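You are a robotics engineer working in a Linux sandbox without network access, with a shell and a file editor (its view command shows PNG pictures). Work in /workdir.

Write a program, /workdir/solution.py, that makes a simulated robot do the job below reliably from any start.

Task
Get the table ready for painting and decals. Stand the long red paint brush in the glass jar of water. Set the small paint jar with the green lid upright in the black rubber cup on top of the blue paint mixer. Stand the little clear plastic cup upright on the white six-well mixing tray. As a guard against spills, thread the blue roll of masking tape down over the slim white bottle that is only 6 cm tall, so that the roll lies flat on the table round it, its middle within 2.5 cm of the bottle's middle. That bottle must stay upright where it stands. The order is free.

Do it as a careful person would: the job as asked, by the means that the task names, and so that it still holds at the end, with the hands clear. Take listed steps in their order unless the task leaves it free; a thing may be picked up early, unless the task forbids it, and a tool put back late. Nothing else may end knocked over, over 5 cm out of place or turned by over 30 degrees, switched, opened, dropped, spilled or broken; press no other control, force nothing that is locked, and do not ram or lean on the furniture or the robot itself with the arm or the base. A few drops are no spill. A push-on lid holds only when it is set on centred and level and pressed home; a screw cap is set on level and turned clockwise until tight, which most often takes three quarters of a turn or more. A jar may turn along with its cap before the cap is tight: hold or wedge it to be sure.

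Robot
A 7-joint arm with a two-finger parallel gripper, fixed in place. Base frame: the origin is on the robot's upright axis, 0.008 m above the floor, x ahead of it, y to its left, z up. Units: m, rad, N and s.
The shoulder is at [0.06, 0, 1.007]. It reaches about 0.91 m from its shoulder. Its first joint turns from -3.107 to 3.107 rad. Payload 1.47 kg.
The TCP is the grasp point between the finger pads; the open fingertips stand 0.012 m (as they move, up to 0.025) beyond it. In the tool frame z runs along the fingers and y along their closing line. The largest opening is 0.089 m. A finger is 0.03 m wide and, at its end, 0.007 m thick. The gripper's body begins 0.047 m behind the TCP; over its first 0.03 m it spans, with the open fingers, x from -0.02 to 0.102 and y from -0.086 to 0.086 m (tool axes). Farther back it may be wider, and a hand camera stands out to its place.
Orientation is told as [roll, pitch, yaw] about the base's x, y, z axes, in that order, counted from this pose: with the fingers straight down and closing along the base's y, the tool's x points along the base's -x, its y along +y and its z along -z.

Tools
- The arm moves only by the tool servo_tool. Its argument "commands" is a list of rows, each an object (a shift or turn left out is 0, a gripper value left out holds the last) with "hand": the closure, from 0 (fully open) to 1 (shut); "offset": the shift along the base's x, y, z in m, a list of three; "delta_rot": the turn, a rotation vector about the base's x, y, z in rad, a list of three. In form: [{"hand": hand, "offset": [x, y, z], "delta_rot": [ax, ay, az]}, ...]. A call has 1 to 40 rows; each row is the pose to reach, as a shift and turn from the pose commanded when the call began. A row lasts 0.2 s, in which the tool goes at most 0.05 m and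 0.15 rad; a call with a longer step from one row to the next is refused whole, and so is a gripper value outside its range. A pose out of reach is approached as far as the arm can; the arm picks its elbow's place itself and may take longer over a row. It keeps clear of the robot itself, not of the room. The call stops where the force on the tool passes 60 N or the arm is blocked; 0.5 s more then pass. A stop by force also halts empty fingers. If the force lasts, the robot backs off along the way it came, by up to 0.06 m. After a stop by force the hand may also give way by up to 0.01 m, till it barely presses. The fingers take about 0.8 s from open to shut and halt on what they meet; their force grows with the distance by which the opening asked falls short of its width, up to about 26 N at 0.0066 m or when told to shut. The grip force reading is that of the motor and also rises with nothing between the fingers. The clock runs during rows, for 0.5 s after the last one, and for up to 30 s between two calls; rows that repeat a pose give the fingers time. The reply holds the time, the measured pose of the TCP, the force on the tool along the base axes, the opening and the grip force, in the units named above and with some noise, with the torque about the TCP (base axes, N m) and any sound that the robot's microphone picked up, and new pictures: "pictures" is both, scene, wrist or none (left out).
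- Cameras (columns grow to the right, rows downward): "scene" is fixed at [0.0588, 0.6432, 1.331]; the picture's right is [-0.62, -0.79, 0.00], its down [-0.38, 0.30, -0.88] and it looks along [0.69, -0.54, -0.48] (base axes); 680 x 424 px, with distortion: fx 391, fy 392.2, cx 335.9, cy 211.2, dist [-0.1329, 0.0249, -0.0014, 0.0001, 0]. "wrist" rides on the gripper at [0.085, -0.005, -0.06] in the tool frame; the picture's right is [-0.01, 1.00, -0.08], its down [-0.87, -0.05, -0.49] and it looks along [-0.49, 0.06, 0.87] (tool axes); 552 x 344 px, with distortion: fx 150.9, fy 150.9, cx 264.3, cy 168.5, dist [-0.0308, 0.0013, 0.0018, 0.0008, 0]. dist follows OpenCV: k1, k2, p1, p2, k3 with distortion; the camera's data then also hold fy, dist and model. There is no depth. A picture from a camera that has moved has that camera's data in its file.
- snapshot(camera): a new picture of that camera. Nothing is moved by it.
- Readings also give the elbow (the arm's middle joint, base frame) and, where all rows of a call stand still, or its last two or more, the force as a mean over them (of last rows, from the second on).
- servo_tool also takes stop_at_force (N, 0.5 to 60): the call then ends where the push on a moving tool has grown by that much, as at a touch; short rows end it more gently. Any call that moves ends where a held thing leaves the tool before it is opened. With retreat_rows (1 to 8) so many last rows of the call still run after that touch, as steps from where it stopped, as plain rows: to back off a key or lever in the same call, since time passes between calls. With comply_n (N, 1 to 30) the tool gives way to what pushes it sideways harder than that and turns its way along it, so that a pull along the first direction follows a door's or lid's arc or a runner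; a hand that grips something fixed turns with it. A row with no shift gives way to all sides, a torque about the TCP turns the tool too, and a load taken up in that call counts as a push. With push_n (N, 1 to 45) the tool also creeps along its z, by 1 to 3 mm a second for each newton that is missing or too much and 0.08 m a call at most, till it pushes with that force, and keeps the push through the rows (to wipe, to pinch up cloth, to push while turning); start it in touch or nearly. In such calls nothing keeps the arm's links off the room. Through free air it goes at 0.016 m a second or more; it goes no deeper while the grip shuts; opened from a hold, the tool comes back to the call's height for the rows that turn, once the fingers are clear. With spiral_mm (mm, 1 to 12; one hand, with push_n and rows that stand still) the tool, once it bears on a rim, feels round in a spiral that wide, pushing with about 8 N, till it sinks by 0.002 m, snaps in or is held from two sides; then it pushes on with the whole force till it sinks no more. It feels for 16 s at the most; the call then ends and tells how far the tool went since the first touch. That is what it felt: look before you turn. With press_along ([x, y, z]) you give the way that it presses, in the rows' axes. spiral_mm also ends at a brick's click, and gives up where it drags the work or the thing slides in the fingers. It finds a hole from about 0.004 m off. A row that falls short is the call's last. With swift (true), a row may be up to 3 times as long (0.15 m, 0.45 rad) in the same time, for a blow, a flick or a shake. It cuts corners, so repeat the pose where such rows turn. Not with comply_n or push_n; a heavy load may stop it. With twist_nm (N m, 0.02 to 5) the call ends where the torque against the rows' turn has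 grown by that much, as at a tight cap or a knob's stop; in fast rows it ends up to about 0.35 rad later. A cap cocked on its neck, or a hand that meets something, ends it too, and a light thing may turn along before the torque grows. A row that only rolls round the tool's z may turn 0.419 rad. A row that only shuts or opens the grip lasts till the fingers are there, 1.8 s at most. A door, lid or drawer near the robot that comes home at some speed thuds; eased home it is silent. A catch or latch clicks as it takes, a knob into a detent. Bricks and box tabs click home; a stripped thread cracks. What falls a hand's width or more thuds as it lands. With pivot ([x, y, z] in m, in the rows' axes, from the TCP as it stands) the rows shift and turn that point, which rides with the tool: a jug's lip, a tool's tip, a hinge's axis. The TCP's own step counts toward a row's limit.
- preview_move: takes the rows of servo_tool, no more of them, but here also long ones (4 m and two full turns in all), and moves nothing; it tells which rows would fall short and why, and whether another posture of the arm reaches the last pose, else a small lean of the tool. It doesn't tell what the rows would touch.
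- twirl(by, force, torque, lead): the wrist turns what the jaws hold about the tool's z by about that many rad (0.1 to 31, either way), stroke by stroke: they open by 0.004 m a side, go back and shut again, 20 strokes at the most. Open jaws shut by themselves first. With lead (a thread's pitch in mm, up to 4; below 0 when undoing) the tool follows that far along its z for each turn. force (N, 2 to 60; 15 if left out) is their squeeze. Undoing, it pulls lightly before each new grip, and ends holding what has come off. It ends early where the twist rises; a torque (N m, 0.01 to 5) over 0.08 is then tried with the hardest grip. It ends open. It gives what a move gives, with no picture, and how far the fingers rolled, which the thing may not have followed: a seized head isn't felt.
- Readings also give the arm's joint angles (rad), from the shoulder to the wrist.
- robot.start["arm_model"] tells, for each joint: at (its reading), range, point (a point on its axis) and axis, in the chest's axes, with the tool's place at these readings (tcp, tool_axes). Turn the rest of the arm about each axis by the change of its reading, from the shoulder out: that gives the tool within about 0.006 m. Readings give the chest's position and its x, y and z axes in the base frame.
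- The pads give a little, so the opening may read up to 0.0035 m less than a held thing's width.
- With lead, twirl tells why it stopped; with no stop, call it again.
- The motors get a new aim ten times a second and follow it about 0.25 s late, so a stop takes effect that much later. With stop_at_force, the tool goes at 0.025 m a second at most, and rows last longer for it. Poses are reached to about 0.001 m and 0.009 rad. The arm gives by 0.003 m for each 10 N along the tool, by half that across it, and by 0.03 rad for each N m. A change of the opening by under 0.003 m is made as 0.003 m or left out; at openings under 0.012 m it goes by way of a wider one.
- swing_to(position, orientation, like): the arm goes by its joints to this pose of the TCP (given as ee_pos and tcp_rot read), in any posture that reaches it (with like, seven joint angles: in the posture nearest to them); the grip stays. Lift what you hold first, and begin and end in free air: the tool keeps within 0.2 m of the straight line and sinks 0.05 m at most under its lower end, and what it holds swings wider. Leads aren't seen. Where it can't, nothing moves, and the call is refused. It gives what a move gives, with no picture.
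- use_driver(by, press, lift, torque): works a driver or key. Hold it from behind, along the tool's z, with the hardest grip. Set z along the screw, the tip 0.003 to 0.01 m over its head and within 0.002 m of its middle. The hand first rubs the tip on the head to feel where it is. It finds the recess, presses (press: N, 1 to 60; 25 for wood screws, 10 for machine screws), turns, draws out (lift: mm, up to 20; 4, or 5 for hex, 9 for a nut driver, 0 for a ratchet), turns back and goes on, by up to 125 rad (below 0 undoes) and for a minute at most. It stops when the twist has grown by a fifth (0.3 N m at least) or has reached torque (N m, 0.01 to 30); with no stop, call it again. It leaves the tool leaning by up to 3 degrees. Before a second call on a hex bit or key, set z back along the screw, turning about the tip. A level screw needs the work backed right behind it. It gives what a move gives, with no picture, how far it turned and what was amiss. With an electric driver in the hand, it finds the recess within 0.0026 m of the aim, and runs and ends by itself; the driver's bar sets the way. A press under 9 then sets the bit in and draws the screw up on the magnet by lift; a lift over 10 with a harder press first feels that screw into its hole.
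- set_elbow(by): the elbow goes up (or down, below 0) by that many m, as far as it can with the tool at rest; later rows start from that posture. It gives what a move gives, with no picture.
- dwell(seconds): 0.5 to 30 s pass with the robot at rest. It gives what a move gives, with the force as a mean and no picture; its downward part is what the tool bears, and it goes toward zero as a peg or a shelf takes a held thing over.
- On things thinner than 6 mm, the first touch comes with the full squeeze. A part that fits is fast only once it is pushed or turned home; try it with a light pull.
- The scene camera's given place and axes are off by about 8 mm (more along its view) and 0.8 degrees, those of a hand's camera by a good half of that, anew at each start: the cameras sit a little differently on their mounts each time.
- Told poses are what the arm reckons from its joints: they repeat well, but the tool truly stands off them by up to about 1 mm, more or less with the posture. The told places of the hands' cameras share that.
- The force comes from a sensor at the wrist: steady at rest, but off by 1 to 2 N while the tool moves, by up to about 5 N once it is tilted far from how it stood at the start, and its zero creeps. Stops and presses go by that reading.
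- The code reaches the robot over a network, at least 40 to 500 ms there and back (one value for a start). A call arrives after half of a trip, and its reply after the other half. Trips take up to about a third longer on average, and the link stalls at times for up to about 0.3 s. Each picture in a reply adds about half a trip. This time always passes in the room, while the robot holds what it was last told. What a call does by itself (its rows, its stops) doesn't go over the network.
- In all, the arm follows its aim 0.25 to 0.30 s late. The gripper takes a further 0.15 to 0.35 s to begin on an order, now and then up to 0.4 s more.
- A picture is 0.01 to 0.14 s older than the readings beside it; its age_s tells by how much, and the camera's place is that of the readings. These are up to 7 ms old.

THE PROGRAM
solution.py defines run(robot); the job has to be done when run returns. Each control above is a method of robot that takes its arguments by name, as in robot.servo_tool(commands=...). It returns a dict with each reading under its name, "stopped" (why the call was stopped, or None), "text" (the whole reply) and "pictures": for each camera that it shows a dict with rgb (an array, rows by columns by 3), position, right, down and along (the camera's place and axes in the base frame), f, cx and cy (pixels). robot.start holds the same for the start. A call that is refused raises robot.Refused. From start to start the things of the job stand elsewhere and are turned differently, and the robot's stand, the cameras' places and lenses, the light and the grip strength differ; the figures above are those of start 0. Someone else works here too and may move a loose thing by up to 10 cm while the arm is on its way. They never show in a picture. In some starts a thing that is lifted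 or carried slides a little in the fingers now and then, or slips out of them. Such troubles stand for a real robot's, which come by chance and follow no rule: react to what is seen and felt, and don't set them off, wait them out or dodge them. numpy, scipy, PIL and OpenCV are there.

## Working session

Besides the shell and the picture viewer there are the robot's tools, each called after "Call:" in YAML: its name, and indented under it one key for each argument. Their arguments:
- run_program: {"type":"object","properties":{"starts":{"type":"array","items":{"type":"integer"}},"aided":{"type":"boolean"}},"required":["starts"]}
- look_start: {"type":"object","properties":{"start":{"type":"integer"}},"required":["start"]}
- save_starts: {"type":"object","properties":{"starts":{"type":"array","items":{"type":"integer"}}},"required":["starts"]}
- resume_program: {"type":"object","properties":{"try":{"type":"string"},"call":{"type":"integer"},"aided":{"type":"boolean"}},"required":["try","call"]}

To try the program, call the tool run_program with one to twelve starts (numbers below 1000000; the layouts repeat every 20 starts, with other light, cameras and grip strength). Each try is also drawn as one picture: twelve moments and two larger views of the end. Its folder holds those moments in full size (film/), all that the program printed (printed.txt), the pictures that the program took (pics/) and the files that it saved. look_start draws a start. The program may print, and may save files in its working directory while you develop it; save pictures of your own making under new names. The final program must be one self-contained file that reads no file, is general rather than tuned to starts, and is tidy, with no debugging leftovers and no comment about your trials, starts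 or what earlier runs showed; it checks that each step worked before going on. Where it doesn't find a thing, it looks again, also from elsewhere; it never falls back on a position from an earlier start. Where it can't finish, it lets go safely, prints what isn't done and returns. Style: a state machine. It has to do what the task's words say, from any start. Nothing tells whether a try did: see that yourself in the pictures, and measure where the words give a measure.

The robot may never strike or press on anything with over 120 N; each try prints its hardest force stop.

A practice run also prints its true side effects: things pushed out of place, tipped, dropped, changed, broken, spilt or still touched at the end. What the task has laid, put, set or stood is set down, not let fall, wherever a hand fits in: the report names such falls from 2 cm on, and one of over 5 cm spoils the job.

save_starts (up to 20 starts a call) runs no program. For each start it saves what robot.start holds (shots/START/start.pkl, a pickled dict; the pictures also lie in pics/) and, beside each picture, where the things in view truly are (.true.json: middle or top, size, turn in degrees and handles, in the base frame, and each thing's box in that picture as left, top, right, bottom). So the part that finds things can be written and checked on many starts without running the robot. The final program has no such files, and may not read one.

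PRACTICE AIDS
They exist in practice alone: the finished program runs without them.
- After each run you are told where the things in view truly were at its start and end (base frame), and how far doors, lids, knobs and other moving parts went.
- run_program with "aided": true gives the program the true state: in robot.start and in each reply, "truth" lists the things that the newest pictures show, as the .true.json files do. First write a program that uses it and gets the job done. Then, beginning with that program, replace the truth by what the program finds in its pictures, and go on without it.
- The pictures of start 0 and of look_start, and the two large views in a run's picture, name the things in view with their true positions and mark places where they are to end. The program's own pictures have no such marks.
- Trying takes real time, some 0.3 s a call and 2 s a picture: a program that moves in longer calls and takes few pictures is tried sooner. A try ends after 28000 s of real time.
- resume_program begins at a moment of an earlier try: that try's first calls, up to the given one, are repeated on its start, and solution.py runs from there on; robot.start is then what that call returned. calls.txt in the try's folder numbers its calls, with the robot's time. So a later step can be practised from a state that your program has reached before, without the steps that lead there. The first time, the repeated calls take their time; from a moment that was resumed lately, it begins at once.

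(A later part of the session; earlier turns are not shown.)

```bash
cd /workdir/dev; cat p_cam.py p_see.py
```

```text
def hand_parts(opening):
    """The hand as tapered blocks in the tool frame: two faces (x0, x1, y0, y1, z) for each."""
    half, tip = opening / 2, tip_length(opening)
    parts = []
    for side in (1, -1):
        faces = [(-0.015, 0.015, side * inner, side * outer, z) for inner, outer, z in (
            (half, half + 0.007, tip), (half, half + 0.013, tip - 0.036),
            (half, half + 0.036, tip - 0.058), (0.01, 0.052 + 0.75 * half, -0.065))]
        parts += zip(faces, faces[1:])
    return parts + [
        ((-0.022, 0.022, -0.04, 0.04, -0.044), (-0.04, 0.04, -0.045, 0.045, -0.15)),
        ((0.07, 0.108, -0.022, 0.022, -0.05), (0.05, 0.115, -0.022, 0.022, -0.09)),
        ((-0.065, -0.04, -0.025, 0.025, -0.085), (-0.065, -0.04, -0.025, 0.025, -0.135)),
        ((-0.04, 0.04, -0.04, 0.04, -0.15), (-0.04, 0.04, -0.04, 0.04, -0.29))]


def block_points(faces, step):
    """Points all over the surface of a tapered block."""
    first, last = np.array(faces)
    counts = [int(np.ceil(span / step)) + 1 for span in (
        max(abs(f[1] - f[0]) for f in faces), max(abs(f[3] - f[2]) for f in faces), abs(last[4] - first[4]))]
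    u, v, w = (g.ravel() for g in np.meshgrid(*[np.linspace(0, 1, n) for n in counts]))
    x0, x1, y0, y1, z = (first + np.outer(w, last - first)).T
    points = np.c_[x0 + u * (x1 - x0), y0 + v * (y1 - y0), z]
    return points[(u % 1 == 0) | (v % 1 == 0) | (w % 1 == 0)]


@lru_cache(maxsize=None)
def hand_points(millimetres):
    return np.vstack([block_points(faces, 0.012) for faces in hand_parts(millimetres / 1000)])


class Pose(NamedTuple):
    """A pose of the tool."""

    tcp: np.ndarray
    axes: np.ndarray

    @property
    def heading(self):
        return angle_of(np.cross(UP, self.axes[:, 1]))

    def shifted(self, shift):
        return Pose(self.tcp + shift, self.axes)

    def hand(self, opening):
        return self.tcp + hand_points(round(1000 * opening)) @ self.axes.T


def tool_pose(reply):
    return Pose(np.array(reply["ee_pos"]), Rotation.from_euler("xyz", reply["tcp_rot"]).as_matrix() @ TOOL_AT_ZERO)


# ---------------------------------------------------------------- pictures

ANY = (-9.0, 9.0, 1.0)
# Ranges (low, high, softness) of brightness, blue-against-red, greenness and green-against-red; see View.tones.
COLOURS = {
    "bare": ((-0.5, 9.0, 0.15), (-0.06, 0.04, 0.04), (-0.03, 0.03, 0.03)),
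    "dim": ((-9.0, -0.25, 0.1), (-9.0, 0.14, 0.05)),
    "green": ((-9.0, -0.22, 0.2), (-0.4, 0.02, 0.08), (0.07, 9.0, 0.04), (0.02, 9.0, 0.05)),
    "white": ((-0.55, 9.0, 0.2), (0.03, 0.14, 0.025), (-0.04, 0.025, 0.02)),
    "frosted": ((-0.45, 0.06, 0.1), (0.024, 0.14, 0.018), (-0.04, 0.015, 0.02)),
    "cream": ((-0.7, 0.15, 0.2), (-0.16, 0.0, 0.03), (-0.02, 0.035, 0.02)),
    "teal": ((-0.8, -0.03, 0.1), (0.03, 0.15, 0.03), (0.01, 0.06, 0.025)),
    "black": ((-9.0, -0.85, 0.3), (-0.1, 0.18, 0.1), (-0.06, 0.05, 0.05)),
    "slate": ((-1.2, -0.1, 0.2), (0.2, 0.42, 0.08), (-0.07, 0.03, 0.04)),
    "blue": ((-1.5, -0.2, 0.3), (0.44, 9.0, 0.12), ANY),
    "red": (ANY, (-9.0, -0.14, 0.12), (-9.0, -0.08, 0.065))}


def blur(image, sigma):
    return cv2.GaussianBlur(image, (0, 0), sigma)


def ramp(value, zero, one):
    return np.clip((value - zero) / (one - zero), 0, 1)


def sample(image, pixels):
    """Bilinear samples at an array of pixel places of any shape; 0 outside the image."""
    flat = pixels.reshape(-1, 2).astype(np.float32)
    padded = np.pad(flat, ((0, -len(flat) % 1024), (0, 0))).reshape(-1, 1024, 2)
    values = cv2.remap(image, padded, None, cv2.INTER_LINEAR).reshape((-1,) + image.shape[2:])
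    return values[:len(flat)].reshape(pixels.shape[:-1] + image.shape[2:])


class View:
    """One picture of the wrist camera. mount corrects the camera's told place: a shift and a turn."""

    def __init__(self, reply, mount):
        picture = reply["pictures"]["wrist"]
        self.rgb = np.ascontiguousarray(picture["rgb"], dtype=np.uint8)
        self.focal = np.array([picture["f"], picture.get("fy", picture["f"])])
        self.centre = np.array([picture["cx"], picture["cy"]])
        self.distortion = np.array(picture.get("dist", np.zeros(5)), dtype=float)
        axes = Rotation.from_matrix(np.c_[picture["right"], picture["down"], picture["along"]]).as_matrix()
        self.told = np.array(picture["position"], dtype=float), axes
        self.tcp, self.tool = tool_pose(reply)
        self.opening, self.colours = reply["width"], {}
        self.set_mount(mount)

    def set_mount(self, mount):
        position, axes = self.told
        self.eye, self.axes = position + axes @ mount[:3], axes @ turn(mount[3:])

    def project(self, points):
        local = (points - self.eye) @ self.axes
        depth = np.maximum(local[..., 2], 1e-4)
        x, y = local[..., 0] / depth, local[..., 1] / depth
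        k1, k2, p1, p2, k3 = self.distortion
        limit = 1.6 * np.sum((self.centre / self.focal) ** 2)
        shrink = np.sqrt(limit / np.maximum(x * x + y * y, limit))
        x, y = x * shrink, y * shrink
        r2 = x * x + y * y
        gain = (1 + r2 * (k1 + r2 * (k2 + r2 * k3))) / np.maximum(shrink, 0.2)
        bent = np.stack([x * gain + 2 * p1 * x * y + p2 * (r2 + 2 * x * x),
                         y * gain + 2 * p2 * x * y + p1 * (r2 + 2 * y * y)], axis=-1)
        return bent * self.focal + self.centre

    def sights(self, pixels):
        """Unit lines of sight in the camera's own axes."""
        bent = ((np.asarray(pixels, dtype=float) - self.centre) / self.focal).reshape(-1, 1, 2)
        flat = cv2.undistortPointsIter(bent, np.eye(3), self.distortion, None, None, (cv2.TERM_CRITERIA_COUNT, 30, 0))
        return unit(np.c_[flat.reshape(-1, 2), np.ones(len(flat))])

    def on_level(self, pixels, z):
        """Where the lines of sight meet the horizontal plane at height z."""
        rays = self.sights(pixels) @ self.axes.T
        return self.eye + rays * ((z - self.eye[2]) / np.minimum(rays[:, 2], -1e-3))[:, None]

    @cached_property
    def unhidden(self):
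        """1 where the picture shows the room, 0 on the robot's own hand."""
        mask = np.ones(self.rgb.shape[:2], np.uint8)
        for faces in hand_parts(self.opening)[:7]:
            pixels = self.project(block_points(faces, 0.02) @ self.tool.T + self.tcp)
            cv2.fillConvexPoly(mask, cv2.convexHull(np.int32(np.round(pixels))), 0)
        return cv2.erode(mask, np.ones((7, 7), np.uint8), borderValue=0).astype(np.float32)

#PHOTO

# ---------------------------------------------------------------- calibration

def finger_outline(opening):
    """Points on the outline of one fingertip (tool frame), with the ways along it and out of it."""
    half, tip, run = opening / 2, tip_length(opening), np.linspace(0, 1, 8)[:, None]
    edges = (((0.015, half + 0.0066, tip - 0.005), (0.015, half + 0.0066, tip - 0.013), (0, 1, 0)),
             ((0.015, half + 0.003, tip - 0.0012), (0.015, half + 0.005, tip - 0.0012), (0, 0, 1)),
             ((0.010, half, tip), (-0.010, half, tip), (0, -1, 0)),
             ((-0.0155, half, tip - 0.006), (-0.0155, half, tip - 0.026), (0, -1, 0)))
    points = np.vstack([np.array(a) + run * np.subtract(b, a) for a, b, _ in edges])
    along = np.repeat([unit(np.subtract(b, a)) for a, b, _ in edges], len(run), axis=0)
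    return points, along, np.repeat([outward for _, _, outward in edges], len(run), axis=0)


def finger_edges(views):
    """Outline points of both fingertips, where the pictures show them, and the outline's normals there."""
    view = views[0]
    grey = blur(np.max([other.rgb.mean(axis=2) for other in views], axis=0).astype(np.float32), 0.7)
    shifts = np.mgrid[-24:25, -24:25].reshape(2, -1).T * view.focal[0] / 160
    steps = np.linspace(-3, 3, 61)
    found = []
    for side in (1, -1):
        points, along, outward = (part * (1, side, 1) for part in finger_outline(view.opening))
        pixels, ahead, outside = (view.project((points + 0.001 * way) @ view.tool.T + view.tcp)
                                  for way in (0, along, outward))
        normals = unit(ahead - pixels)[:, ::-1] * (1, -1)
        normals *= np.sign(np.sum(normals * (outside - pixels), axis=1))[:, None]

        def rise(places):
            return sample(grey, places + normals) - sample(grey, places - normals)

        pixels = pixels + shifts[np.argmax(np.sqrt(np.maximum(rise(pixels + shifts[:, None]), 0)).sum(axis=1))]
        profile = rise(pixels + steps[:, None, None] * normals)
        weight = np.maximum(profile - 0.7 * profile.max(axis=0), 1e-6)
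        clear = profile.max(axis=0) > 12
        found.append((points[clear], (pixels + normals * (steps @ weight / weight.sum(axis=0))[:, None])[clear],
                      normals[clear]))
    return [np.concatenate(part) for part in zip(*found)]


def landmarks(view):
    """Corner-like spots of a picture, found after redrawing it as if seen straight from above."""
    size, scale = 600, 200.0
    across = (np.arange(size) - size / 2) / scale
    ground = np.stack([*np.meshgrid(across, across), -np.ones((size, size))], axis=-1)
    pixels = view.project(view.eye + ground)
    grey = np.log(cv2.cvtColor(view.rgb, cv2.COLOR_RGB2GRAY) + np.float32(20))
    plan = np.uint8(np.clip(sample(128 + 170 * (grey - blur(grey, 12)), pixels), 0, 255))
    mask = cv2.erode(np.uint8(sample(view.unhidden, pixels) > 0.99), np.ones((13, 13), np.uint8))
    keys, descriptors = cv2.SIFT_create(1500, contrastThreshold=0.02).detectAndCompute(plan, mask)
    if len(keys) < 10:
        return None
    return view.sights(sample(np.float32(pixels), np.array([key.pt for key in keys]))), descriptors


def triangulate(first, second, sights_first, sights_second):
    """Points seen in both views, and by what angle their two lines of sight miss each other."""
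    a, b, base = sights_first @ first.axes.T, sights_second @ second.axes.T, second.eye - first.eye
    normal = np.cross(a, b)
    square = np.maximum(np.sum(normal ** 2, axis=1), 1e-9)
    along_a, along_b = (np.sum(np.cross(base, ray) * normal, axis=1) / square for ray in (b, a))
    points = (first.eye + a * along_a[:, None] + second.eye + b * along_b[:, None]) / 2
    return points, normal @ base / np.hypot(length(np.cross(base, a)), length(np.cross(base, b)))


def tamed(errors):
    """Errors rescaled so that outliers count for little in a sum of squares."""
    return np.sign(errors) * np.sqrt(np.log1p(errors ** 2))


def calibrate(views):
    """The camera mount's error and the table's height from spots seen in several views, or None."""
    marked = [(view, marks) for view in views if (marks := landmarks(view))]
    pairs = []
    for (first, (sights_a, keys_a)), (second, (sights_b, keys_b)) in combinations(marked, 2):
        matches = np.array([(best.queryIdx, best.trainIdx) for best, rival in cv2.BFMatcher().knnMatch(keys_a, keys_b, k=2)
                            if best.distance < 0.75 * rival.distance])
        if len(matches) < 8 or length(first.eye - second.eye) < 0.05:
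            continue
        sights_a, sights_b = sights_a[matches[:, 0]], sights_b[matches[:, 1]]
        points, miss = triangulate(first, second, sights_a, sights_b)
        good = (np.abs(miss) < 0.035) & (length(points - first.eye) < 0.7) & (points[:, 2] < first.eye[2] - 0.08)
        if good.sum() >= 8:
            pairs.append((first, second, sights_a[good], sights_b[good]))
    count = sum(len(pair[2]) for pair in pairs)
    outline, seen, normals = finger_edges(views)
    if count < 30 or len(outline) < 48:
        return None
    outline = outline @ views[0].tool.T + views[0].tcp

    def misfit(mount):
        for view in views:
            view.set_mount(mount)
        misses = np.concatenate([triangulate(*pair)[1] for pair in pairs])
        gaps = np.sum((views[0].project(outline) - seen) * normals, axis=1)
        return np.r_[tamed(misses / 0.002) * np.sqrt(60 / count), tamed(gaps / 0.5), mount[:3] / 0.004, mount[3:] / 0.006]

    mount = optimize.least_squares(misfit, np.zeros(6), x_scale=0.005).x
    misfit(mount)
    points, miss = (np.concatenate(part) for part in zip(*[triangulate(*pair) for pair in pairs]))
    heights = points[np.abs(miss) < 0.003, 2]
    table = np.median(heights)
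    for band in (0.02, 0.008, 0.004):
        table = np.median(heights[np.abs(heights - table) <= band])
    return mount, table


# ---------------------------------------------------------------- what the things look like

STANDING, LYING = 0.0, np.pi / 2


def ring(radius, height, count=12):
    return radius * level(np.arange(count) * 2 * np.pi / count) + height * UP


def rectangle(x, y, half_x, half_y, height, step):
    """Points along the straight parts of a level rectangle, and the short strokes through them."""
    strokes = []
    for along, across, span, offset in ((0, 1, half_x, half_y), (1, 0, half_y, half_x)):
        for shift, side in product(np.linspace(-0.75, 0.75, max(2, round(2 * span / step))), (-1, 1)):
            point = np.array([x, y, height]) + np.eye(3)[along] * span * shift + np.eye(3)[across] * offset * side
            strokes.append((point, np.eye(3)[along] * step))
    return strokes


class Shape:
    """A thing's edges and colours, in its own frame: origin at the middle of its foot, z up.

    rims: (radius, height, face) circles; the far half is hidden unless the eye is on that face's side
    (1 above, -1 below, 0 never hidden). walls: (radius, height, radius, height) cones, seen by their
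    outline. strokes: fixed edges. paints, and details that depend on the yaw: (colour, share, points),
    where that share of the points has to show the colour for a full match.
    size: (radius, height) of the room it takes, drawn out to a rounded box by flats. rests: the pitches
    at which it may rest. enough: the least match that counts as seeing it.
    """

    def __init__(self, name, size, paints, details=(), rims=(), walls=(), strokes=(), scales=(1.0,), yaws=(0.0,),
                 flats=(0.0, 0.0), rests=(STANDING,), enough=0.4):
        self.name, (self.radius, self.height), self.paints, self.all_paints = name, size, paints, details or paints
        self.rims, self.walls, self.scales, self.yaws, self.enough = rims, walls, scales, yaws, enough
        self.strokes, self.flats, self.rests = np.array(strokes).reshape(-1, 2, 3), flats, rests

    def outline(self, eyes):
        """For each eye: edge points, and strokes along the edge that are zero where it is hidden."""
        points, strokes = ([np.broadcast_to(self.strokes[:, k], (len(eyes), len(self.strokes), 3))] for k in (0, 1))
        for radius, height, face in self.rims:
            count = 20 if radius < 0.03 else 28
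            circle = np.broadcast_to(ring(radius, height, count), (len(eyes), count, 3))
            near = np.sum((eyes[:, None, :2] - circle[..., :2]) * circle[..., :2], axis=2) > 0
            shown = near | (face == 0) | (face * (eyes[:, 2:] - (self.height if face > 0 else 0)) > 0)
            points.append(circle)
            strokes.append(np.cross(UP, circle[0]) * (2 * np.pi / count) * shown[..., None])
        for low_radius, low, high_radius, high in self.walls:
            slope, run = (high_radius - low_radius) / (high - low), np.linspace(0.1, 0.9, 5)[:, None]
            cosine = (low_radius + slope * (eyes[:, 2] - low)) / np.maximum(length(eyes[:, :2]), 1e-6)
            for side in (-1, 1):
                outward = level(angle_of(eyes.T) + side * np.arccos(np.clip(cosine, -1, 1)))[:, None]
                line = (high - low) * (slope * outward + UP)
                points.append(low_radius * outward + low * UP + run * line)
                strokes.append(np.ones_like(run) * line / len(run) * (np.abs(cosine) < 1)[:, None, None])
        return np.concatenate(points, axis=1), np.concatenate(strokes, axis=1)


def along_axis(first, last, count):
    return np.outer(np.linspace(first, last, count), UP)


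WELLS = [(x, y) for x in (-0.036, 0.0, 0.036) for y in (-0.018, 0.018)]
TAPE_HOLE = 0.0375
MIXER_SEAT = 0.083

JAR = Shape("paint jar", (0.0185, 0.044), [("green", 0.6, np.vstack([ring(0.012, 0.040), ring(0.005, 0.040, 4)]))],
            rims=[(0.018, 0.0432, 1), (0.0183, 0.032, -1), (0.0168, 0.001, -1)],
            walls=[(0.017, 0.002, 0.017, 0.027), (0.0185, 0.032, 0.0185, 0.043)], rests=(STANDING, LYING), enough=0.6)
CUP_BODY = ("frosted", 0.7, np.vstack([ring(0.008, 0.012, 8), ring(0.011, 0.028)]))
CUP = Shape("plastic cup", (0.02, 0.037), [CUP_BODY, ("not frosted", 0.7, ring(0.032, 0.02))], [CUP_BODY],
            rims=[(0.0196, 0.0366, 0), (0.0135, 0.0005, 0)], walls=[(0.0137, 0.0, 0.019, 0.037)],
            rests=(STANDING, LYING), enough=0.45)
BOTTLE = Shape("white bottle", (0.014, 0.062), [("white", 0.8, ring(0.006, 0.06, 8)), ("cream", 0.3, ring(0.011, 0.034))],
               rims=[(0.011, 0.0615, 1), (0.014, 0.0, -1)], walls=[(0.014, 0.002, 0.014, 0.04), (0.011, 0.05, 0.011, 0.061)],
               enough=0.4)
GLASS = Shape("glass jar", (0.032, 0.082), [("teal", 0.4, np.vstack([ring(0.02, 0.04), ring(0.01, 0.02, 6)]))],
              rims=[(0.0315, 0.003, -1), (0.029, 0.046, 0)], walls=[(0.032, 0.004, 0.032, 0.066)], enough=0.45)
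MIXER = Shape("paint mixer", (0.023, 0.092), [("slate", 0.6, ring(0.045, 0.058, 16)), ("black", 0.7, ring(0.017, 0.086))],
              rims=[(0.0224, 0.089, 1), (0.034, 0.058, -1)])
TAPE = Shape("masking tape", (0.055, 0.0245), [("blue", 0.9, ring(0.048, 0.0245, 20)), ("not blue", 0.9, ring(0.033, 0.0245))],
             rims=[(0.055, 0.0235, 1), (0.0405, 0.024, 1), (0.055, 0.0, -1)], scales=(1.0, 0.94, 1.06))
TRAY = Shape("mixing tray", (0.005, 0.01),
             [("white", 0.5, ring(0.032, 0.01)), ("dim", 0.3, ring(0.022, 0.008)), ("not white", 0.9, ring(0.08, 0.0, 16))],
             [("white", 0.8, np.array(rectangle(0, 0, 0.054, 0.036, 0.01, 0.03))[:, 0]),
              ("not white", 0.85, np.array(rectangle(0, 0, 0.068, 0.05, 0.005, 0.03))[:, 0])],
             strokes=rectangle(0, 0, 0.058, 0.04, 0.009, 0.02) + [s for x, y in WELLS for s in rectangle(x, y, 0.0142, 0.0142, 0.01, 0.02)],
             yaws=np.arange(18) * np.pi / 18, flats=(0.053, 0.035), enough=0.45)
LAMP = Shape("lamp", (0.085, 0.025), [("white", 0.9, ring(0.068, 0.02, 20)), ("not white", 0.8, ring(0.1, 0.01, 20))],
             rims=[(0.083, 0.016, 1)], enough=0.55)
SHADE = Shape("lamp shade", (0.09, 0.18), [])
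HOUSING = Shape("mixer housing", (0.01, 0.062), [], strokes=rectangle(0, 0, 0.052, 0.057, 0.055, 0.015), flats=(0.045, 0.05))
BRUSH = Shape("paint brush", (0.003, 0.168),
              [("red", 1.0, along_axis(0.083, 0.085, 2))],
              [("red", 1.0, along_axis(0.002, 0.130, 40)),
               ("not red", 1.0, np.vstack([along_axis(0.135, 0.150, 8), along_axis(-0.02, -0.003, 8)])),
               ("not red", 1.0, np.vstack([ring(0.011, z, 4)[1::2] for z in (0.02, 0.06, 0.1, 0.12)]))],
              walls=[(0.0014, 0.0, 0.0026, 0.06), (0.0026, 0.06, 0.003, 0.1), (0.003, 0.1, 0.0025, 0.132), (0.0022, 0.132, 0.0018, 0.164)],
              rests=(LYING,), enough=0.35)


# ---------------------------------------------------------------- finding things
# A pose is seven numbers: the thing's middle, its yaw, pitch and roll, and its scale.

def pose_axes(poses):
    return Rotation.from_euler("ZYX", poses[..., 3:6]).as_matrix()


def pose_along(middle, axis, yaw=0.0, scale=1.0):
    x, y, z = axis @ turn(UP * yaw)
    return np.array([*middle, yaw, np.arctan2(x, z), -np.arctan2(y, np.hypot(x, z)), scale])


class Thing:
    def __init__(self, shape, pose, score=0.0):
        self.shape, self.pose, self.score = shape, np.array(pose, dtype=float), score
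        self.middle, self.axes, self.scale = self.pose[:3], pose_axes(self.pose), self.pose[6]
        self.radius, self.height, self.axis = shape.radius * self.scale, shape.height * self.scale, self.axes[:, 2]
        self.foot, self.top = (self.middle + side * self.axis * self.height / 2 for side in (-1, 1))
        self.tilt = np.arccos(np.clip(self.axis[2], -1, 1))
        self.seen = score >= shape.enough

    def gap_to(self, points):
        """The least distance of the points from the thing; below 0 inside it."""
        local = np.abs((points - self.middle) @ self.axes)
        out = np.stack([length(np.maximum(local[:, :2] - self.shape.flats, 0)) - self.radius, local[:, 2] - self.height / 2])
        return np.min(np.hypot(*np.maximum(out, 0)) + np.minimum(out.max(axis=0), 0))

    def hull(self):
        return self.foot + np.vstack([ring(self.radius, z) for z in np.linspace(0, self.height, 7)]) @ self.axes.T

    def carried(self, old, new):
        """The same round thing after riding with the tool from one pose to another."""
        rotation = new.axes @ old.axes.T
        middle = new.tcp + rotation @ (self.middle - old.tcp)
        return Thing(self.shape, pose_along(middle, rotation @ self.axis, new.heading, self.scale))


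def place(shape, poses, axes, points):
    return poses[:, None, :3] + (points - UP * shape.height / 2) @ (axes.transpose(0, 2, 1) * poses[:, 6, None, None])


def colour_match(shape, views, poses, paints, most=1.0):
    """From 0 to 1 for each pose: are the thing's colours seen where they should be?"""
    axes, result = pose_axes(poses), 1.0
    for colour, share, points in paints:
        points, agreeing, seen = place(shape, poses, axes, points), 0.0, 0.0
        for view in views:
            pixels, weight = view.project(points), (0.3 / length(poses[:, :3] - view.eye)) ** 2
            agreeing = agreeing + weight * sample(view.colour(colour.removeprefix("not ")), pixels).mean(axis=1)
            seen = seen + weight * sample(view.unhidden, pixels).mean(axis=1)
        if colour.startswith("not "):
            agreeing = seen - agreeing
        result = result * np.minimum(agreeing / np.maximum(seen, 0.15) / share, most)
    return result


def edge_match(shape, views, poses, sharpness):
    """For each pose: how much of the thing's outline lies on edges that run the same way."""
    axes, agreeing, seen, longest = pose_axes(poses), 0.0, 0.0, 0.0
    for view in views:
        eyes = np.einsum("ni,nij->nj", view.eye - poses[:, :3], axes) / poses[:, 6:] + UP * shape.height / 2
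        points, strokes = shape.outline(eyes)
        starts, ends = (view.project(place(shape, poses, axes, points + side * strokes / 2)) for side in (-1, 1))
        (dx, dy), span = np.moveaxis(ends - starts, 2, 0), length(ends - starts) + 1e-6
        cosine, sine, shown = np.moveaxis(sample(view.edges[sharpness], (starts + ends) / 2), 2, 0)
        agreeing = agreeing + np.maximum((cosine * (dy * dy - dx * dx) - sine * 2 * dx * dy) / span, -0.3 * span).sum(axis=1)
        seen = seen + (shown * span).sum(axis=1)
        longest = np.maximum(longest, np.median(span, axis=1) * span.shape[1] * (shown.max(axis=1) > 0))
    return np.maximum(agreeing, 0) / np.maximum(seen, (0.55 + 0.1 * len(views)) * longest + 1)


def match(shape, views, poses, sharpness=1):
    return colour_match(shape, views, poses, shape.all_paints) * edge_match(shape, views, poses, sharpness)


def best_of(count, judge, shape, views, poses, *options):
    """The poses that match best, judged in batches to spare memory."""
    scores = [judge(shape, views, batch, *options) for batch in np.array_split(poses, len(poses) // 1000 + 1)]
    return poses[np.argsort(-np.concatenate(scores), kind="stable")[:count]]


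def polish(shape, views, poses, spread):
    """The best pose near these, by rounds of ever smaller random changes."""
    random = np.random.default_rng(0)
    for step, sharpness in enumerate((0, 0, 0, 1, 1, 1, 2, 2, 2, 2)):
        changes = random.normal(size=(100 * np.count_nonzero(spread), 7)) * spread * 0.72 ** step
        poses = np.vstack([poses, poses[random.integers(len(poses), size=len(changes))] + changes])
        poses = best_of(12, match, shape, views, poses, sharpness)
    return Thing(shape, poses[0], match(shape, views, poses[:1])[0])


def settle(shape, views, poses):
    """The best pose near these that keeps their height and tilt."""
    step = min(0.004, shape.radius)
    yaw = 0.005 / shape.height if poses[0, 4] == LYING else 0.2 * (len(shape.yaws) > 1)
    return polish(shape, views, poses, [step, step, 0, yaw, 0, 0, 0.03 * (len(shape.scales) > 1)])


def search(shape, views, spot, reach, pitch=STANDING):
    """The best pose of a thing that rests at the height of spot, within reach of it."""
    step, lying = min(0.004, shape.radius), pitch == LYING
    cells = np.mgrid[-reach:reach:step, -reach:reach:step, 0:1].reshape(3, -1).T
    distance = apart(cells + spot, SHOULDER)
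    cells = cells[(length(cells) < reach) & (distance > NEAREST) & (distance < FARTHEST + 2 * shape.radius)]
    cells = cells + spot + UP * (shape.radius if lying else shape.height / 2)
    colour, _, points = shape.paints[0]
    probes = cells if lying else cells + points[0] - UP * shape.height / 2
    nearby = sum(sample(blur(view.colour(colour), 20), view.project(probes)) for view in views)
    cells = cells[np.argsort(-nearby)[:max(np.sum(nearby > 0.005), 3000)]]
    poses = np.c_[cells, np.tile([0, pitch, 0, 1], (len(cells), 1))]
    yaws = np.arange(0, 2 * np.pi, 0.008 / shape.height) if lying else shape.yaws
    variants = np.array([[0, 0, 0, yaw, 0, 0, scale - 1] for yaw, scale in product(yaws, shape.scales)])
    poses = best_of(min(4000, 30000 // len(variants)), colour_match, shape, views, poses, shape.paints, np.inf)
    poses = best_of(4000, colour_match, shape, views, (poses[:, None] + variants).reshape(-1, 7), shape.all_paints, np.inf)
    poses = best_of(30, match, shape, views, poses, 0)
    return settle(shape, views, poses)
```

```bash
cd /workdir/dev; cat harness.py seg.py common.py; ls ../; ls ../runs 2>/dev/null | tail -20
```

```text
# ================= DEV HARNESS (not in the final file) =================
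import json as _json, time as _time, traceback as _tb, functools as _ft
_LOG=[None]
def _log(*a):
    with open('out.txt','a') as f: print(*a,file=f)
def _r(x,n=3): return np.round(np.asarray(x,float),n).tolist()
class _Rob:
    def __init__(s,r): s.r=r; s.start=r.start; s.Refused=r.Refused; s.n=0; s.tag=''; s.job=None; s.note(r.start); s.truth=[]
    def note(s,r):
        if r.get('pictures'):
            s.truth=r.get('truth') or []
            with open('log.jsonl','a') as f: f.write(_json.dumps({'t':r['t'],'n':s.n,'ee_pos':r['ee_pos'],'tcp_rot':r['tcp_rot'],'width':r['width'],'truth':r.get('truth'),'tag':s.tag,'mount':s.job.room.mount.tolist() if s.job else None,'table':s.job.room.table if s.job else None,'hold':s.job.held(tool_pose(r)).pose.tolist() if s.job and s.job.hold else None,'things':{k.name:t.pose.tolist() for k,t in s.job.room.things.items()} if s.job else None,'cam':{c:np.array(p['position']).tolist()+[p['age_s']] for c,p in r['pictures'].items()}})+'\n')
    def __getattr__(s,name):
        def call(**k):
            r=_inject(s,name,k) or getattr(s.r,name)(**k); s.n+=1; s.note(r)
            _log(f"   #{s.n} {name[:5]} t={r['t']:.1f} p={_r(r['ee_pos'],4)} F={r['ft_force']} w={r['width']} g={r['grip_force']} q={_r(r['joint angles'],1)}",'PIC' if r.get('pictures') else '',r['stopped'] or '',r.get('sound') or '')
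            return r
        return call
_TN={'paint jar':'paint jar','plastic cup':'mixing cup','white bottle':'decal solution bottle','glass jar':'rinsing jar','paint mixer':'paint mixer','masking tape':'masking tape','mixing tray':'six-well mixing tray','paint brush':'paint brush'}
def _th(t):
    if t is None: return 'None'
    s=f"{t.shape.name} s={t.score:.2f} m={_r(t.middle,4)} tilt={np.degrees(t.tilt):.0f} yaw={np.degrees(angle_of(t.axis) if t.tilt>.01 else t.pose[3]):.0f} sc={t.scale:.2f}"
    T=[x for x in _LOG[0].truth if x['name']==_TN.get(t.shape.name) and 'centre' in x]
    if T:
        x=min(T,key=lambda x:length(t.middle-x['centre'])); s+=f" ERR={_r((t.middle-x['centre'])*1000,0)} ttilt={x.get('tilt')}"
    return s
def _wrap(cls,name,after,before=None):
    f=cls.__dict__[name]
    @_ft.wraps(f)
    def g(*a,**k):
        if before: before(*a)
        r=f(*a,**k)
        if after: after(r,*a)
        return r
    setattr(cls,name,g)
def _enter(n):
    def f(j):
        _LOG[0].tag=n+':'+(j.chore.shape.name if j.chore else ''); _log('STATE',_LOG[0].tag,f'cpu={_time.process_time():.0f}')
        if n=='finish': _log('MEM',__import__('resource').getrusage(0).ru_maxrss//1024)
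    return f
_names=list(Job.__dict__); _names=[n for n in _names[_names.index('survey'):] if not n.startswith('__')]
for _n in _names: _wrap(Job,_n,None,_enter(_n))
_wrap(Room,'spot',lambda r,s,sh,*a:_log('  spot',sh.name if r is None else '',_th(r)))
for _c in (Chore,JarChore,CupChore,TapeChore,BrushChore):
    if 'inspect' in _c.__dict__: _wrap(_c,'inspect',lambda r,s,v,h,*a:_log('  inspect',_th(r),'in tool',_r((r.middle-v.tcp)@v.tool,4),_r(r.axis@v.tool,2)))
    if 'in_place' in _c.__dict__: _wrap(_c,'in_place',lambda r,*a:_log('  in_place',_th(r)))
_wrap(Chore,'best_grip',lambda r,s,t:_log('  grip',_r(chart(r)),f'awk={s.room.awkwardness(r,s.opening,[s.shape]):.3f} clut={s.room.clutter(r,s.opening):.2f}'))
_wrap(Chore,'best_seat',lambda r,*a:_log('  seat',_r(chart(r[1]),4),f'cost={r[0]:.3f}'))
_search0=search
def search(*a,**k):
    r=_search0(*a,**k)
    if not r.seen and r.score>0.2 and (r.tilt<1 or r.shape is BRUSH): _log('     weak',_th(r))
    return r
_cal0=calibrate
def calibrate(v):
    r=_cal0(v); _log('  calibrate',r and (_r(r[0]*1000,1),round(float(r[1]),4))); return r
_print=print
def print(*a,**k):
    _print(*a,**k)
    if 'file' not in k: _log('PRINT',*a)
def run(robot):
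    rob=_LOG[0]=_Rob(robot); rob.job=Job(rob)
    try: rob.job.run()
    except Exception: print(_tb.format_exc()[-900:])

_DROP=False; _ST={}
def _inject(s,name,k):
    j=s.job
    if not _DROP or name!='servo_tool' or not j.hold or s.tag.split(':')[0] not in('lift','align','set_down'): return None
    n=j.chore.shape.name
    if n not in _ST: _ST[n]=np.random.default_rng(int(s.start['pictures']['wrist']['rgb'].sum())+len(_ST)).uniform(.035,{'paint brush':.55,'paint jar':.25,'plastic cup':.5,'masking tape':.22}[n])
    if _ST[n] is None: return None
    prev=np.zeros(3)
    for i,row in enumerate(k['commands']):
        o=np.array(row.get('offset',[0,0,0])); _ST[n]-=length(o-prev); prev=o
        if _ST[n]<0:
            _ST[n]=None; s.r.servo_tool(commands=k['commands'][:i+1]+[dict(row,hand=float(1-(j.arm.opening+.02)/.089))]*4)
            r=s.r.servo_tool(commands=[{'hand':float(1-j.chore.squeeze/.089)}]*4); s.n+=1
            _log('DROP',n,_r(r['ee_pos'])); return dict(r,stopped='INJECTED: the held thing left the tool')
import sys,re
run,key,n=sys.argv[1],sys.argv[2],int(sys.argv[3]); calls=len(sys.argv)>4 and sys.argv[4]
L=open(f'/workdir/runs/{run}/out.txt').read().split('\n'); key,_,nth=key.partition('@')
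i=[k for k,l in enumerate(L) if key in l][int(nth or 0)]; out=[]; st=''
for l in L[i:]:
    if l.startswith('STATE'): st=l; l=re.sub(r' cpu=\d+','',l)[6:]
    if l.startswith('   #'):
        if not calls or not re.search(calls,st): continue
        l=re.sub(r' q=\[.*?\]','',l).replace('servo ','')[:125]
    out.append(l.replace(', ',',').replace('0.','.').strip())
    if len(out)>=n: break
print('\n'.join(out))
import pickle, json, numpy as np, cv2
def load(s):
    st=pickle.load(open(f'/workdir/shots/{s}/start.pkl','rb'))
    tr={}
    for c in ('wrist','scene'):
        for t in json.load(open(f'/workdir/shots/{s}/pics/000_{c}.true.json'))['things']:
            tr[t['name']]=t
    return st,tr
def save(name,rgb): cv2.imwrite('/workdir/view/'+name, rgb[:,:,::-1] if rgb.ndim==3 else rgb)
def grid(ims,n):
    ims=list(ims)
    while len(ims)%n: ims.append(np.zeros_like(ims[0]))
    return np.vstack([np.hstack(ims[i:i+n]) for i in range(0,len(ims),n)])
def things(s):
    out=[]
    for c in ('wrist','scene'):
        out+=json.load(open(f'/workdir/shots/{s}/pics/000_{c}.true.json'))['things']
    return out
def load(s):
    st=pickle.load(open(f'/workdir/shots/{s}/start.pkl','rb'))
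    tr={}
    for t in things(s): tr.setdefault(t['name'],t)
    return st,tr
def proj(p,X):
    X=np.atleast_2d(X); R=np.array([p['right'],p['down'],p['along']]); c=(X-np.array(p['position']))@R.T
    x=c[:,0]/c[:,2]; y=c[:,1]/c[:,2]; k1,k2,p1,p2,k3=p['dist']; r=x*x+y*y; g=1+k1*r+k2*r*r+k3*r**3
    return np.c_[p['f']*(x*g+2*p1*x*y+p2*(r+2*x*x))+p['cx'],p['fy']*(y*g+p1*(r+2*y*y)+2*p2*x*y)+p['cy']]
def frame(tr):
    m=tr['rubber cup of the mixer']; a=np.radians(m['yaw'])
    R=np.array([[np.cos(a),-np.sin(a),0],[np.sin(a),np.cos(a),0],[0,0,1]]); o=np.array(m['top'])-[0,0,0.083]
    return R,o
def circ(c,r,n=40):
    a=np.linspace(0,2*np.pi,n); return np.array(c)+np.c_[r*np.cos(a),r*np.sin(a),0*a]
import glob, os
def pic(path):
    p=json.load(open(path[:-4]+'.json')); p['rgb']=cv2.imread(path)[:,:,::-1].copy(); return p
def pics(run,cam='wrist'):
    return sorted(glob.glob(f'/workdir/runs/{run}/pics/*_{cam}.png'))
def run_views(run):
    """list of (log entry, picture dict) for wrist pictures, start first"""
    P=[pic(p) for p in pics(run)]
    L=[json.loads(l) for l in open(f'/workdir/runs/{run}/log.jsonl')]
    out=[];i=0
    for e in L:
        if 'wrist' not in e['cam']: continue
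        for j in range(i,len(P)):
            if np.allclose(P[j]['position']+[P[j]['age_s']],e['cam']['wrist'],atol=2e-4): out.append((e,P[j])); i=j+1; break
    s=int(run.split('start')[1])
    if os.path.exists(f'/workdir/shots/{s}') and out[0][0]['t']==0: out[0][1]['rgb']=load(s)[0]['pictures']['wrist']['rgb']
    return out
RUNS=['004_start0']+[f'005_start{s}' for s in (1,2,5,7,9,11,12,13,15)]
def reply(e,p): return dict(e,pictures={'wrist':p})
NAMES={'JAR':'paint jar','CUP':'mixing cup','BOTTLE':'decal solution bottle','GLASS':'rinsing jar','MIXER':'rubber cup of the mixer','TAPE':'masking tape','TRAY':'six-well mixing tray'}
def true_thing(sol,key,t,z0):
    c=t.get('centre',t.get('top')); z=t['foot_top_z'][0] if 'foot_top_z' in t else z0
    return sol.Thing(getattr(sol,key),[c[0],c[1],z],sol.turn(sol.UP*np.radians(t['yaw'])),t['size'][0]/.11 if key=='TAPE' else 1.)
def overlay(v,things,size=220,pad=1.5):
    th=things[0]; P,S=th.shape.outline(((v.eye-th.foot)@th.axes/th.scale)[None]); uv=v.project(th.foot+th.scale*P[0]@th.axes.T)
    c=(uv.max(0)+uv.min(0))/2; h=(uv.max(0)-uv.min(0)).max()*pad/2; k=size/(2*h)
    im=cv2.warpAffine(v.rgb,np.array([[k,0,size/2-k*c[0]],[0,k,size/2-k*c[1]]]),(size,size),flags=cv2.INTER_CUBIC); im=np.uint8(255*(im/max(im.max(),1))**.75)
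    for th,col in zip(things,[(255,0,0),(0,255,0),(255,255,0)]):
        P,S=th.shape.outline(((v.eye-th.foot)@th.axes/th.scale)[None]); uv=v.project(th.foot+th.scale*P[0]@th.axes.T)
        for q in ((uv-c)*k+size/2)[np.abs(S[0]).sum(1)>0]: cv2.circle(im,(int(round(q[0])),int(round(q[1]))),1,col,-1)
    return im
def views(sol,run,tag=''):
    out=[]; RV=run_views(run); mount=np.array(RV[-1][0]['mount'])
    for e,p in RV:
        if e['tag'] and tag in e['tag']:
            v=sol.View(reply(e,p),mount); v.e=e; v.table=RV[-1][0]['table']; out.append(v)
    return out
def small(im,w=345): return cv2.resize(im,(w,w*344//552),interpolation=cv2.INTER_AREA)
def truth(v,n):
    T=[t for t in v.e['truth'] if t['name']==n]
    return T[0] if T else None
dev
pics
runs
shots
solution.py
start0
view
011_start7
011_start9
012_start1
012_start12
012_start14
012_start16
012_start17
012_start18
012_start21
012_start24
012_start26
012_start28
012_start30
012_start31
013_start22
013_start23
013_start25
013_start27
013_start29
013_start33
```

```bash
cd /workdir/dev; cat p_photo.py; python seg.py 013_start27 'DROP' 75 'recover|grasp|set_down|release'
```

```text
    @cached_property
    def tones(self):
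        """Logarithmic brightness, blue-against-red and greenness, each relative to the bare table."""
        red, green, blue = np.log(blur(self.rgb.astype(np.float32), 0.7) + 8).transpose(2, 0, 1)
        tones = np.dstack([(red + green + blue) / 3, blue - red, green - (red + blue) / 2])
        rows, columns = np.nonzero(self.unhidden[::6, ::6])
        downward = (self.sights(6 * np.c_[columns, rows]) @ self.axes[2]) < -0.5
        picks = tones[::6, ::6][rows[downward], columns[downward]]
        tones -= np.median(picks[picks[:, 0] > np.percentile(picks[:, 0], 90) - 0.35], axis=0)
        coarse, mask = (cv2.resize(image, None, fx=0.25, fy=0.25, interpolation=cv2.INTER_AREA)
                        for image in (tones, self.unhidden))
        drift = 0.0
        for tolerance in (0.05, 0.03, 0.02):
            weight = mask * np.exp(-np.sum(((coarse - drift) / np.float32([0.4, tolerance, tolerance])) ** 2, axis=2))
            drift = blur(coarse * weight[..., None], 10) / (blur(weight, 10)[..., None] + 0.02)
        tones -= cv2.resize(drift, tones.shape[1::-1])
        return tones

    @cached_property
    def edges(self):
        """Edge direction as a doubled angle, with the mask: blurred, levelled to at most 1, and with sharp peaks."""
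        tones = np.dstack([self.tones[..., 0], 1.5 * blur(self.tones[..., 1:], 0.8)])
        dx, dy = (cv2.Scharr(tones, -1, *order, scale=1 / 32) for order in ((1, 0), (0, 1)))
        power = np.sum(dx * dx + dy * dy, axis=2)
        doubled = np.dstack([np.sum(dx * dx - dy * dy, axis=2), np.sum(2 * dx * dy, axis=2)])
        grain = np.percentile(power[tones[..., 0] > -0.3], 35)
        floor = (4 * grain + 0.006 ** 2) * np.exp(-2 * np.minimum(tones[..., 0], 0))
        levelled, sharp = (doubled / ((power + floor) ** exponent)[..., None] for exponent in (1.0, 0.7))
        return [np.dstack([field * self.unhidden[..., None], self.unhidden]) for field in (blur(levelled, 1.5), levelled, sharp)]

    def colour(self, name):
        """From 0 to 1, how well each pixel fits a colour."""
        if name not in self.colours:
            fit, (bright, bluish, greenish) = self.unhidden, cv2.split(self.tones)
            for tone, (low, high, softness) in zip((bright, bluish, greenish, greenish + bluish / 2), COLOURS[name]):
                fit = fit * ramp(tone, low - softness, low) * ramp(tone, high + softness, high)
            self.colours[name] = fit
        return self.colours[name]
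DROP paint brush [.566,.128,.977]
PRINT align: INJECTED: the held thing left the tool
recover:paint brush
#67 t=175.7 p=[.566,.1282,.9773] F=[.0,-.1,-.9] w=.0159 g=.1
#68 t=177.1 p=[.5657,.1282,.997] F=[.3,-.2,-1.0] w=.0159 g=.0
choose:paint brush
locate:paint brush
spot  glass jar s=.79 m=[.7479,.1145,.8035] tilt=0 yaw=0 sc=1.00 ERR=[-.0,-1.0,1.0] ttilt=0
in_place None
spot  paint brush s=.47 m=[.7042,.118,.7655] tilt=90 yaw=-64 sc=1.00 ERR=[.0,-2.0,1.0] ttilt=150
approach:paint brush
seat [.7552,.1135,.8855,-.3482,-1.1379,-.2969] cost=.018
grip [.691,.146,.787,.0,.0,1.792] awk=.078 clut=.00
spot  paint brush s=.62 m=[.7056,.1176,.7655] tilt=90 yaw=-63 sc=1.00 ERR=[2.0,-2.0,1.0] ttilt=150
grasp:paint brush
#89 t=228.5 p=[.6917,.1433,.7949] F=[-.7,.8,.6] w=.0216 g=.2
#90 t=231.1 p=[.692,.1445,.7875] F=[.0,-.2,.4] w=.0216 g=.0  stopped in row 8: the force on the tool changed b
#91 t=232.2 p=[.6921,.1446,.7875] F=[.1,-.2,.1] w=.0216 g=.1
#92 t=234.8 p=[.6922,.1446,.7871] F=[.8,.0,1.4] w=.0065 g=27.7
lift:paint brush
inspect paint brush s=.00 m=[.7054,.1175,.7957] tilt=90 yaw=-63 sc=1.00 ERR=[1.0,-3.0,1.0] ttilt=150 in tool [-.0301,.0,.0216] [-1.0,.02,.0]
align:paint brush
seat [.7553,.1154,.8846,-.3511,-1.137,-.2995] cost=.019
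inspect paint brush s=.00 m=[.5897,.1343,.9554] tilt=158 yaw=151 sc=1.00 ERR=[-1.0,1.0,-2.0] ttilt=109 in tool [-.0301,.0,.0216] [-1.0,.02,.0]
spot  glass jar s=.81 m=[.7497,.1147,.8035] tilt=0 yaw=0 sc=1.00 ERR=[2.0,-.0,1.0] ttilt=0
seat [.757,.1156,.8846,-.3511,-1.137,-.2995] cost=.019
set_down:paint brush
#100 t=256.0 p=[.7715,.1138,.9925] F=[.3,-.1,-1.6] w=.0057 g=26.8
#101 t=261.0 p=[.762,.1142,.8995] F=[.5,-.2,-1.0] w=.0057 g=26.4
#102 t=262.4 p=[.7593,.1158,.8908] F=[.5,.3,-1.1] w=.0057 g=26.8
#103 t=264.6 p=[.7566,.1151,.8815] F=[.4,-.1,-1.3] w=.0057 g=27.0
release:paint brush
#104 t=266.9 p=[.7566,.1151,.8816] F=[.5,.2,-1.0] w=.0159 g=.1
#105 t=27.1 p=[.6107,.135,.9327] F=[.5,-.2,-.5] w=.0159 g=.1
verify:paint brush
in_place paint brush s=.89 m=[.7465,.1162,.8408] tilt=173 yaw=-17 sc=1.00 ERR=[-2.0,2.0,4.0] ttilt=123
choose:paint brush
locate:paint jar
spot  paint jar s=.90 m=[.5391,.1408,.7845] tilt=0 yaw=0 sc=1.00 ERR=[.0,1.0,3.0] ttilt=0
approach:paint jar
seat [.6239,.0603,.8922,.0308,-.2984,.1029] cost=.006
seat [.6231,.0601,.8919,.0432,-.4178,.1031] cost=.007
grip [.537,.14,.808,-.023,-.299,-.077] awk=.000 clut=.00
spot  paint jar s=.89 m=[.5393,.1409,.7845] tilt=0 yaw=0 sc=1.00 ERR=[.0,1.0,3.0] ttilt=0
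grasp:paint jar
#119 t=30.1 p=[.5373,.1405,.8085] F=[.6,.1,-.3] w=.0599 g=.0
#120 t=302.7 p=[.5372,.1406,.8087] F=[.5,.2,-.4] w=.0359 g=28.0
lift:paint jar
inspect paint jar s=.83 m=[.5391,.1411,.8147] tilt=0 yaw=12 sc=1.00 ERR=[.0,.0,2.0] ttilt=0 in tool [-.0051,-.0004,.0237] [.3,.0,-.95]
align:paint jar
seat [.624,.0604,.8927,-.034,-.3041,-.1049] cost=.006
inspect paint jar s=.78 m=[.5716,.061,.8902] tilt=0 yaw=0 sc=1.00 ERR=[1.0,-.0,2.0] ttilt=0 in tool [-.005,-.0005,.0238] [.3,.0,-.95]
spot paint mixer None
seat [.624,.0599,.8927,.0301,-.3045,.105] cost=.006
DROP paint jar [.553,.051,.915]
PRINT align: INJECTED: the held thing left the tool
recover:paint jar
#127 t=317.8 p=[.5531,.0511,.9147] F=[.6,-.1,-.5] w=.0581 g=.1
#128 t=319.1 p=[.5531,.0512,.9349] F=[.4,.0,-.7] w=.0583 g=.1
choose:paint jar
locate:paint jar
spot paint mixer None
spot paint mixer None
spot paint mixer None
spot paint mixer None
PRINT locate: the paint mixer is not to be seen
recover:paint jar
#173 t=43.5 p=[.2678,.4046,.9327] F=[.8,.6,-.9] w=.0888 g=.0
#174 t=431.9 p=[.2672,.4048,.9522] F=[.5,.4,-1.0] w=.0888 g=.3
choose:paint jar
locate:plastic cup
spot  plastic cup s=.73 m=[.4597,.1791,.781] tilt=0 yaw=0 sc=1.00 ERR=[-.0,.0,.0] ttilt=0
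approach:plastic cup
seat [.5742,.5656,.812,.0017,-.36,.0048] cost=.006
seat [.5736,.5649,.8116,.0023,-.48,.0048] cost=.007
```

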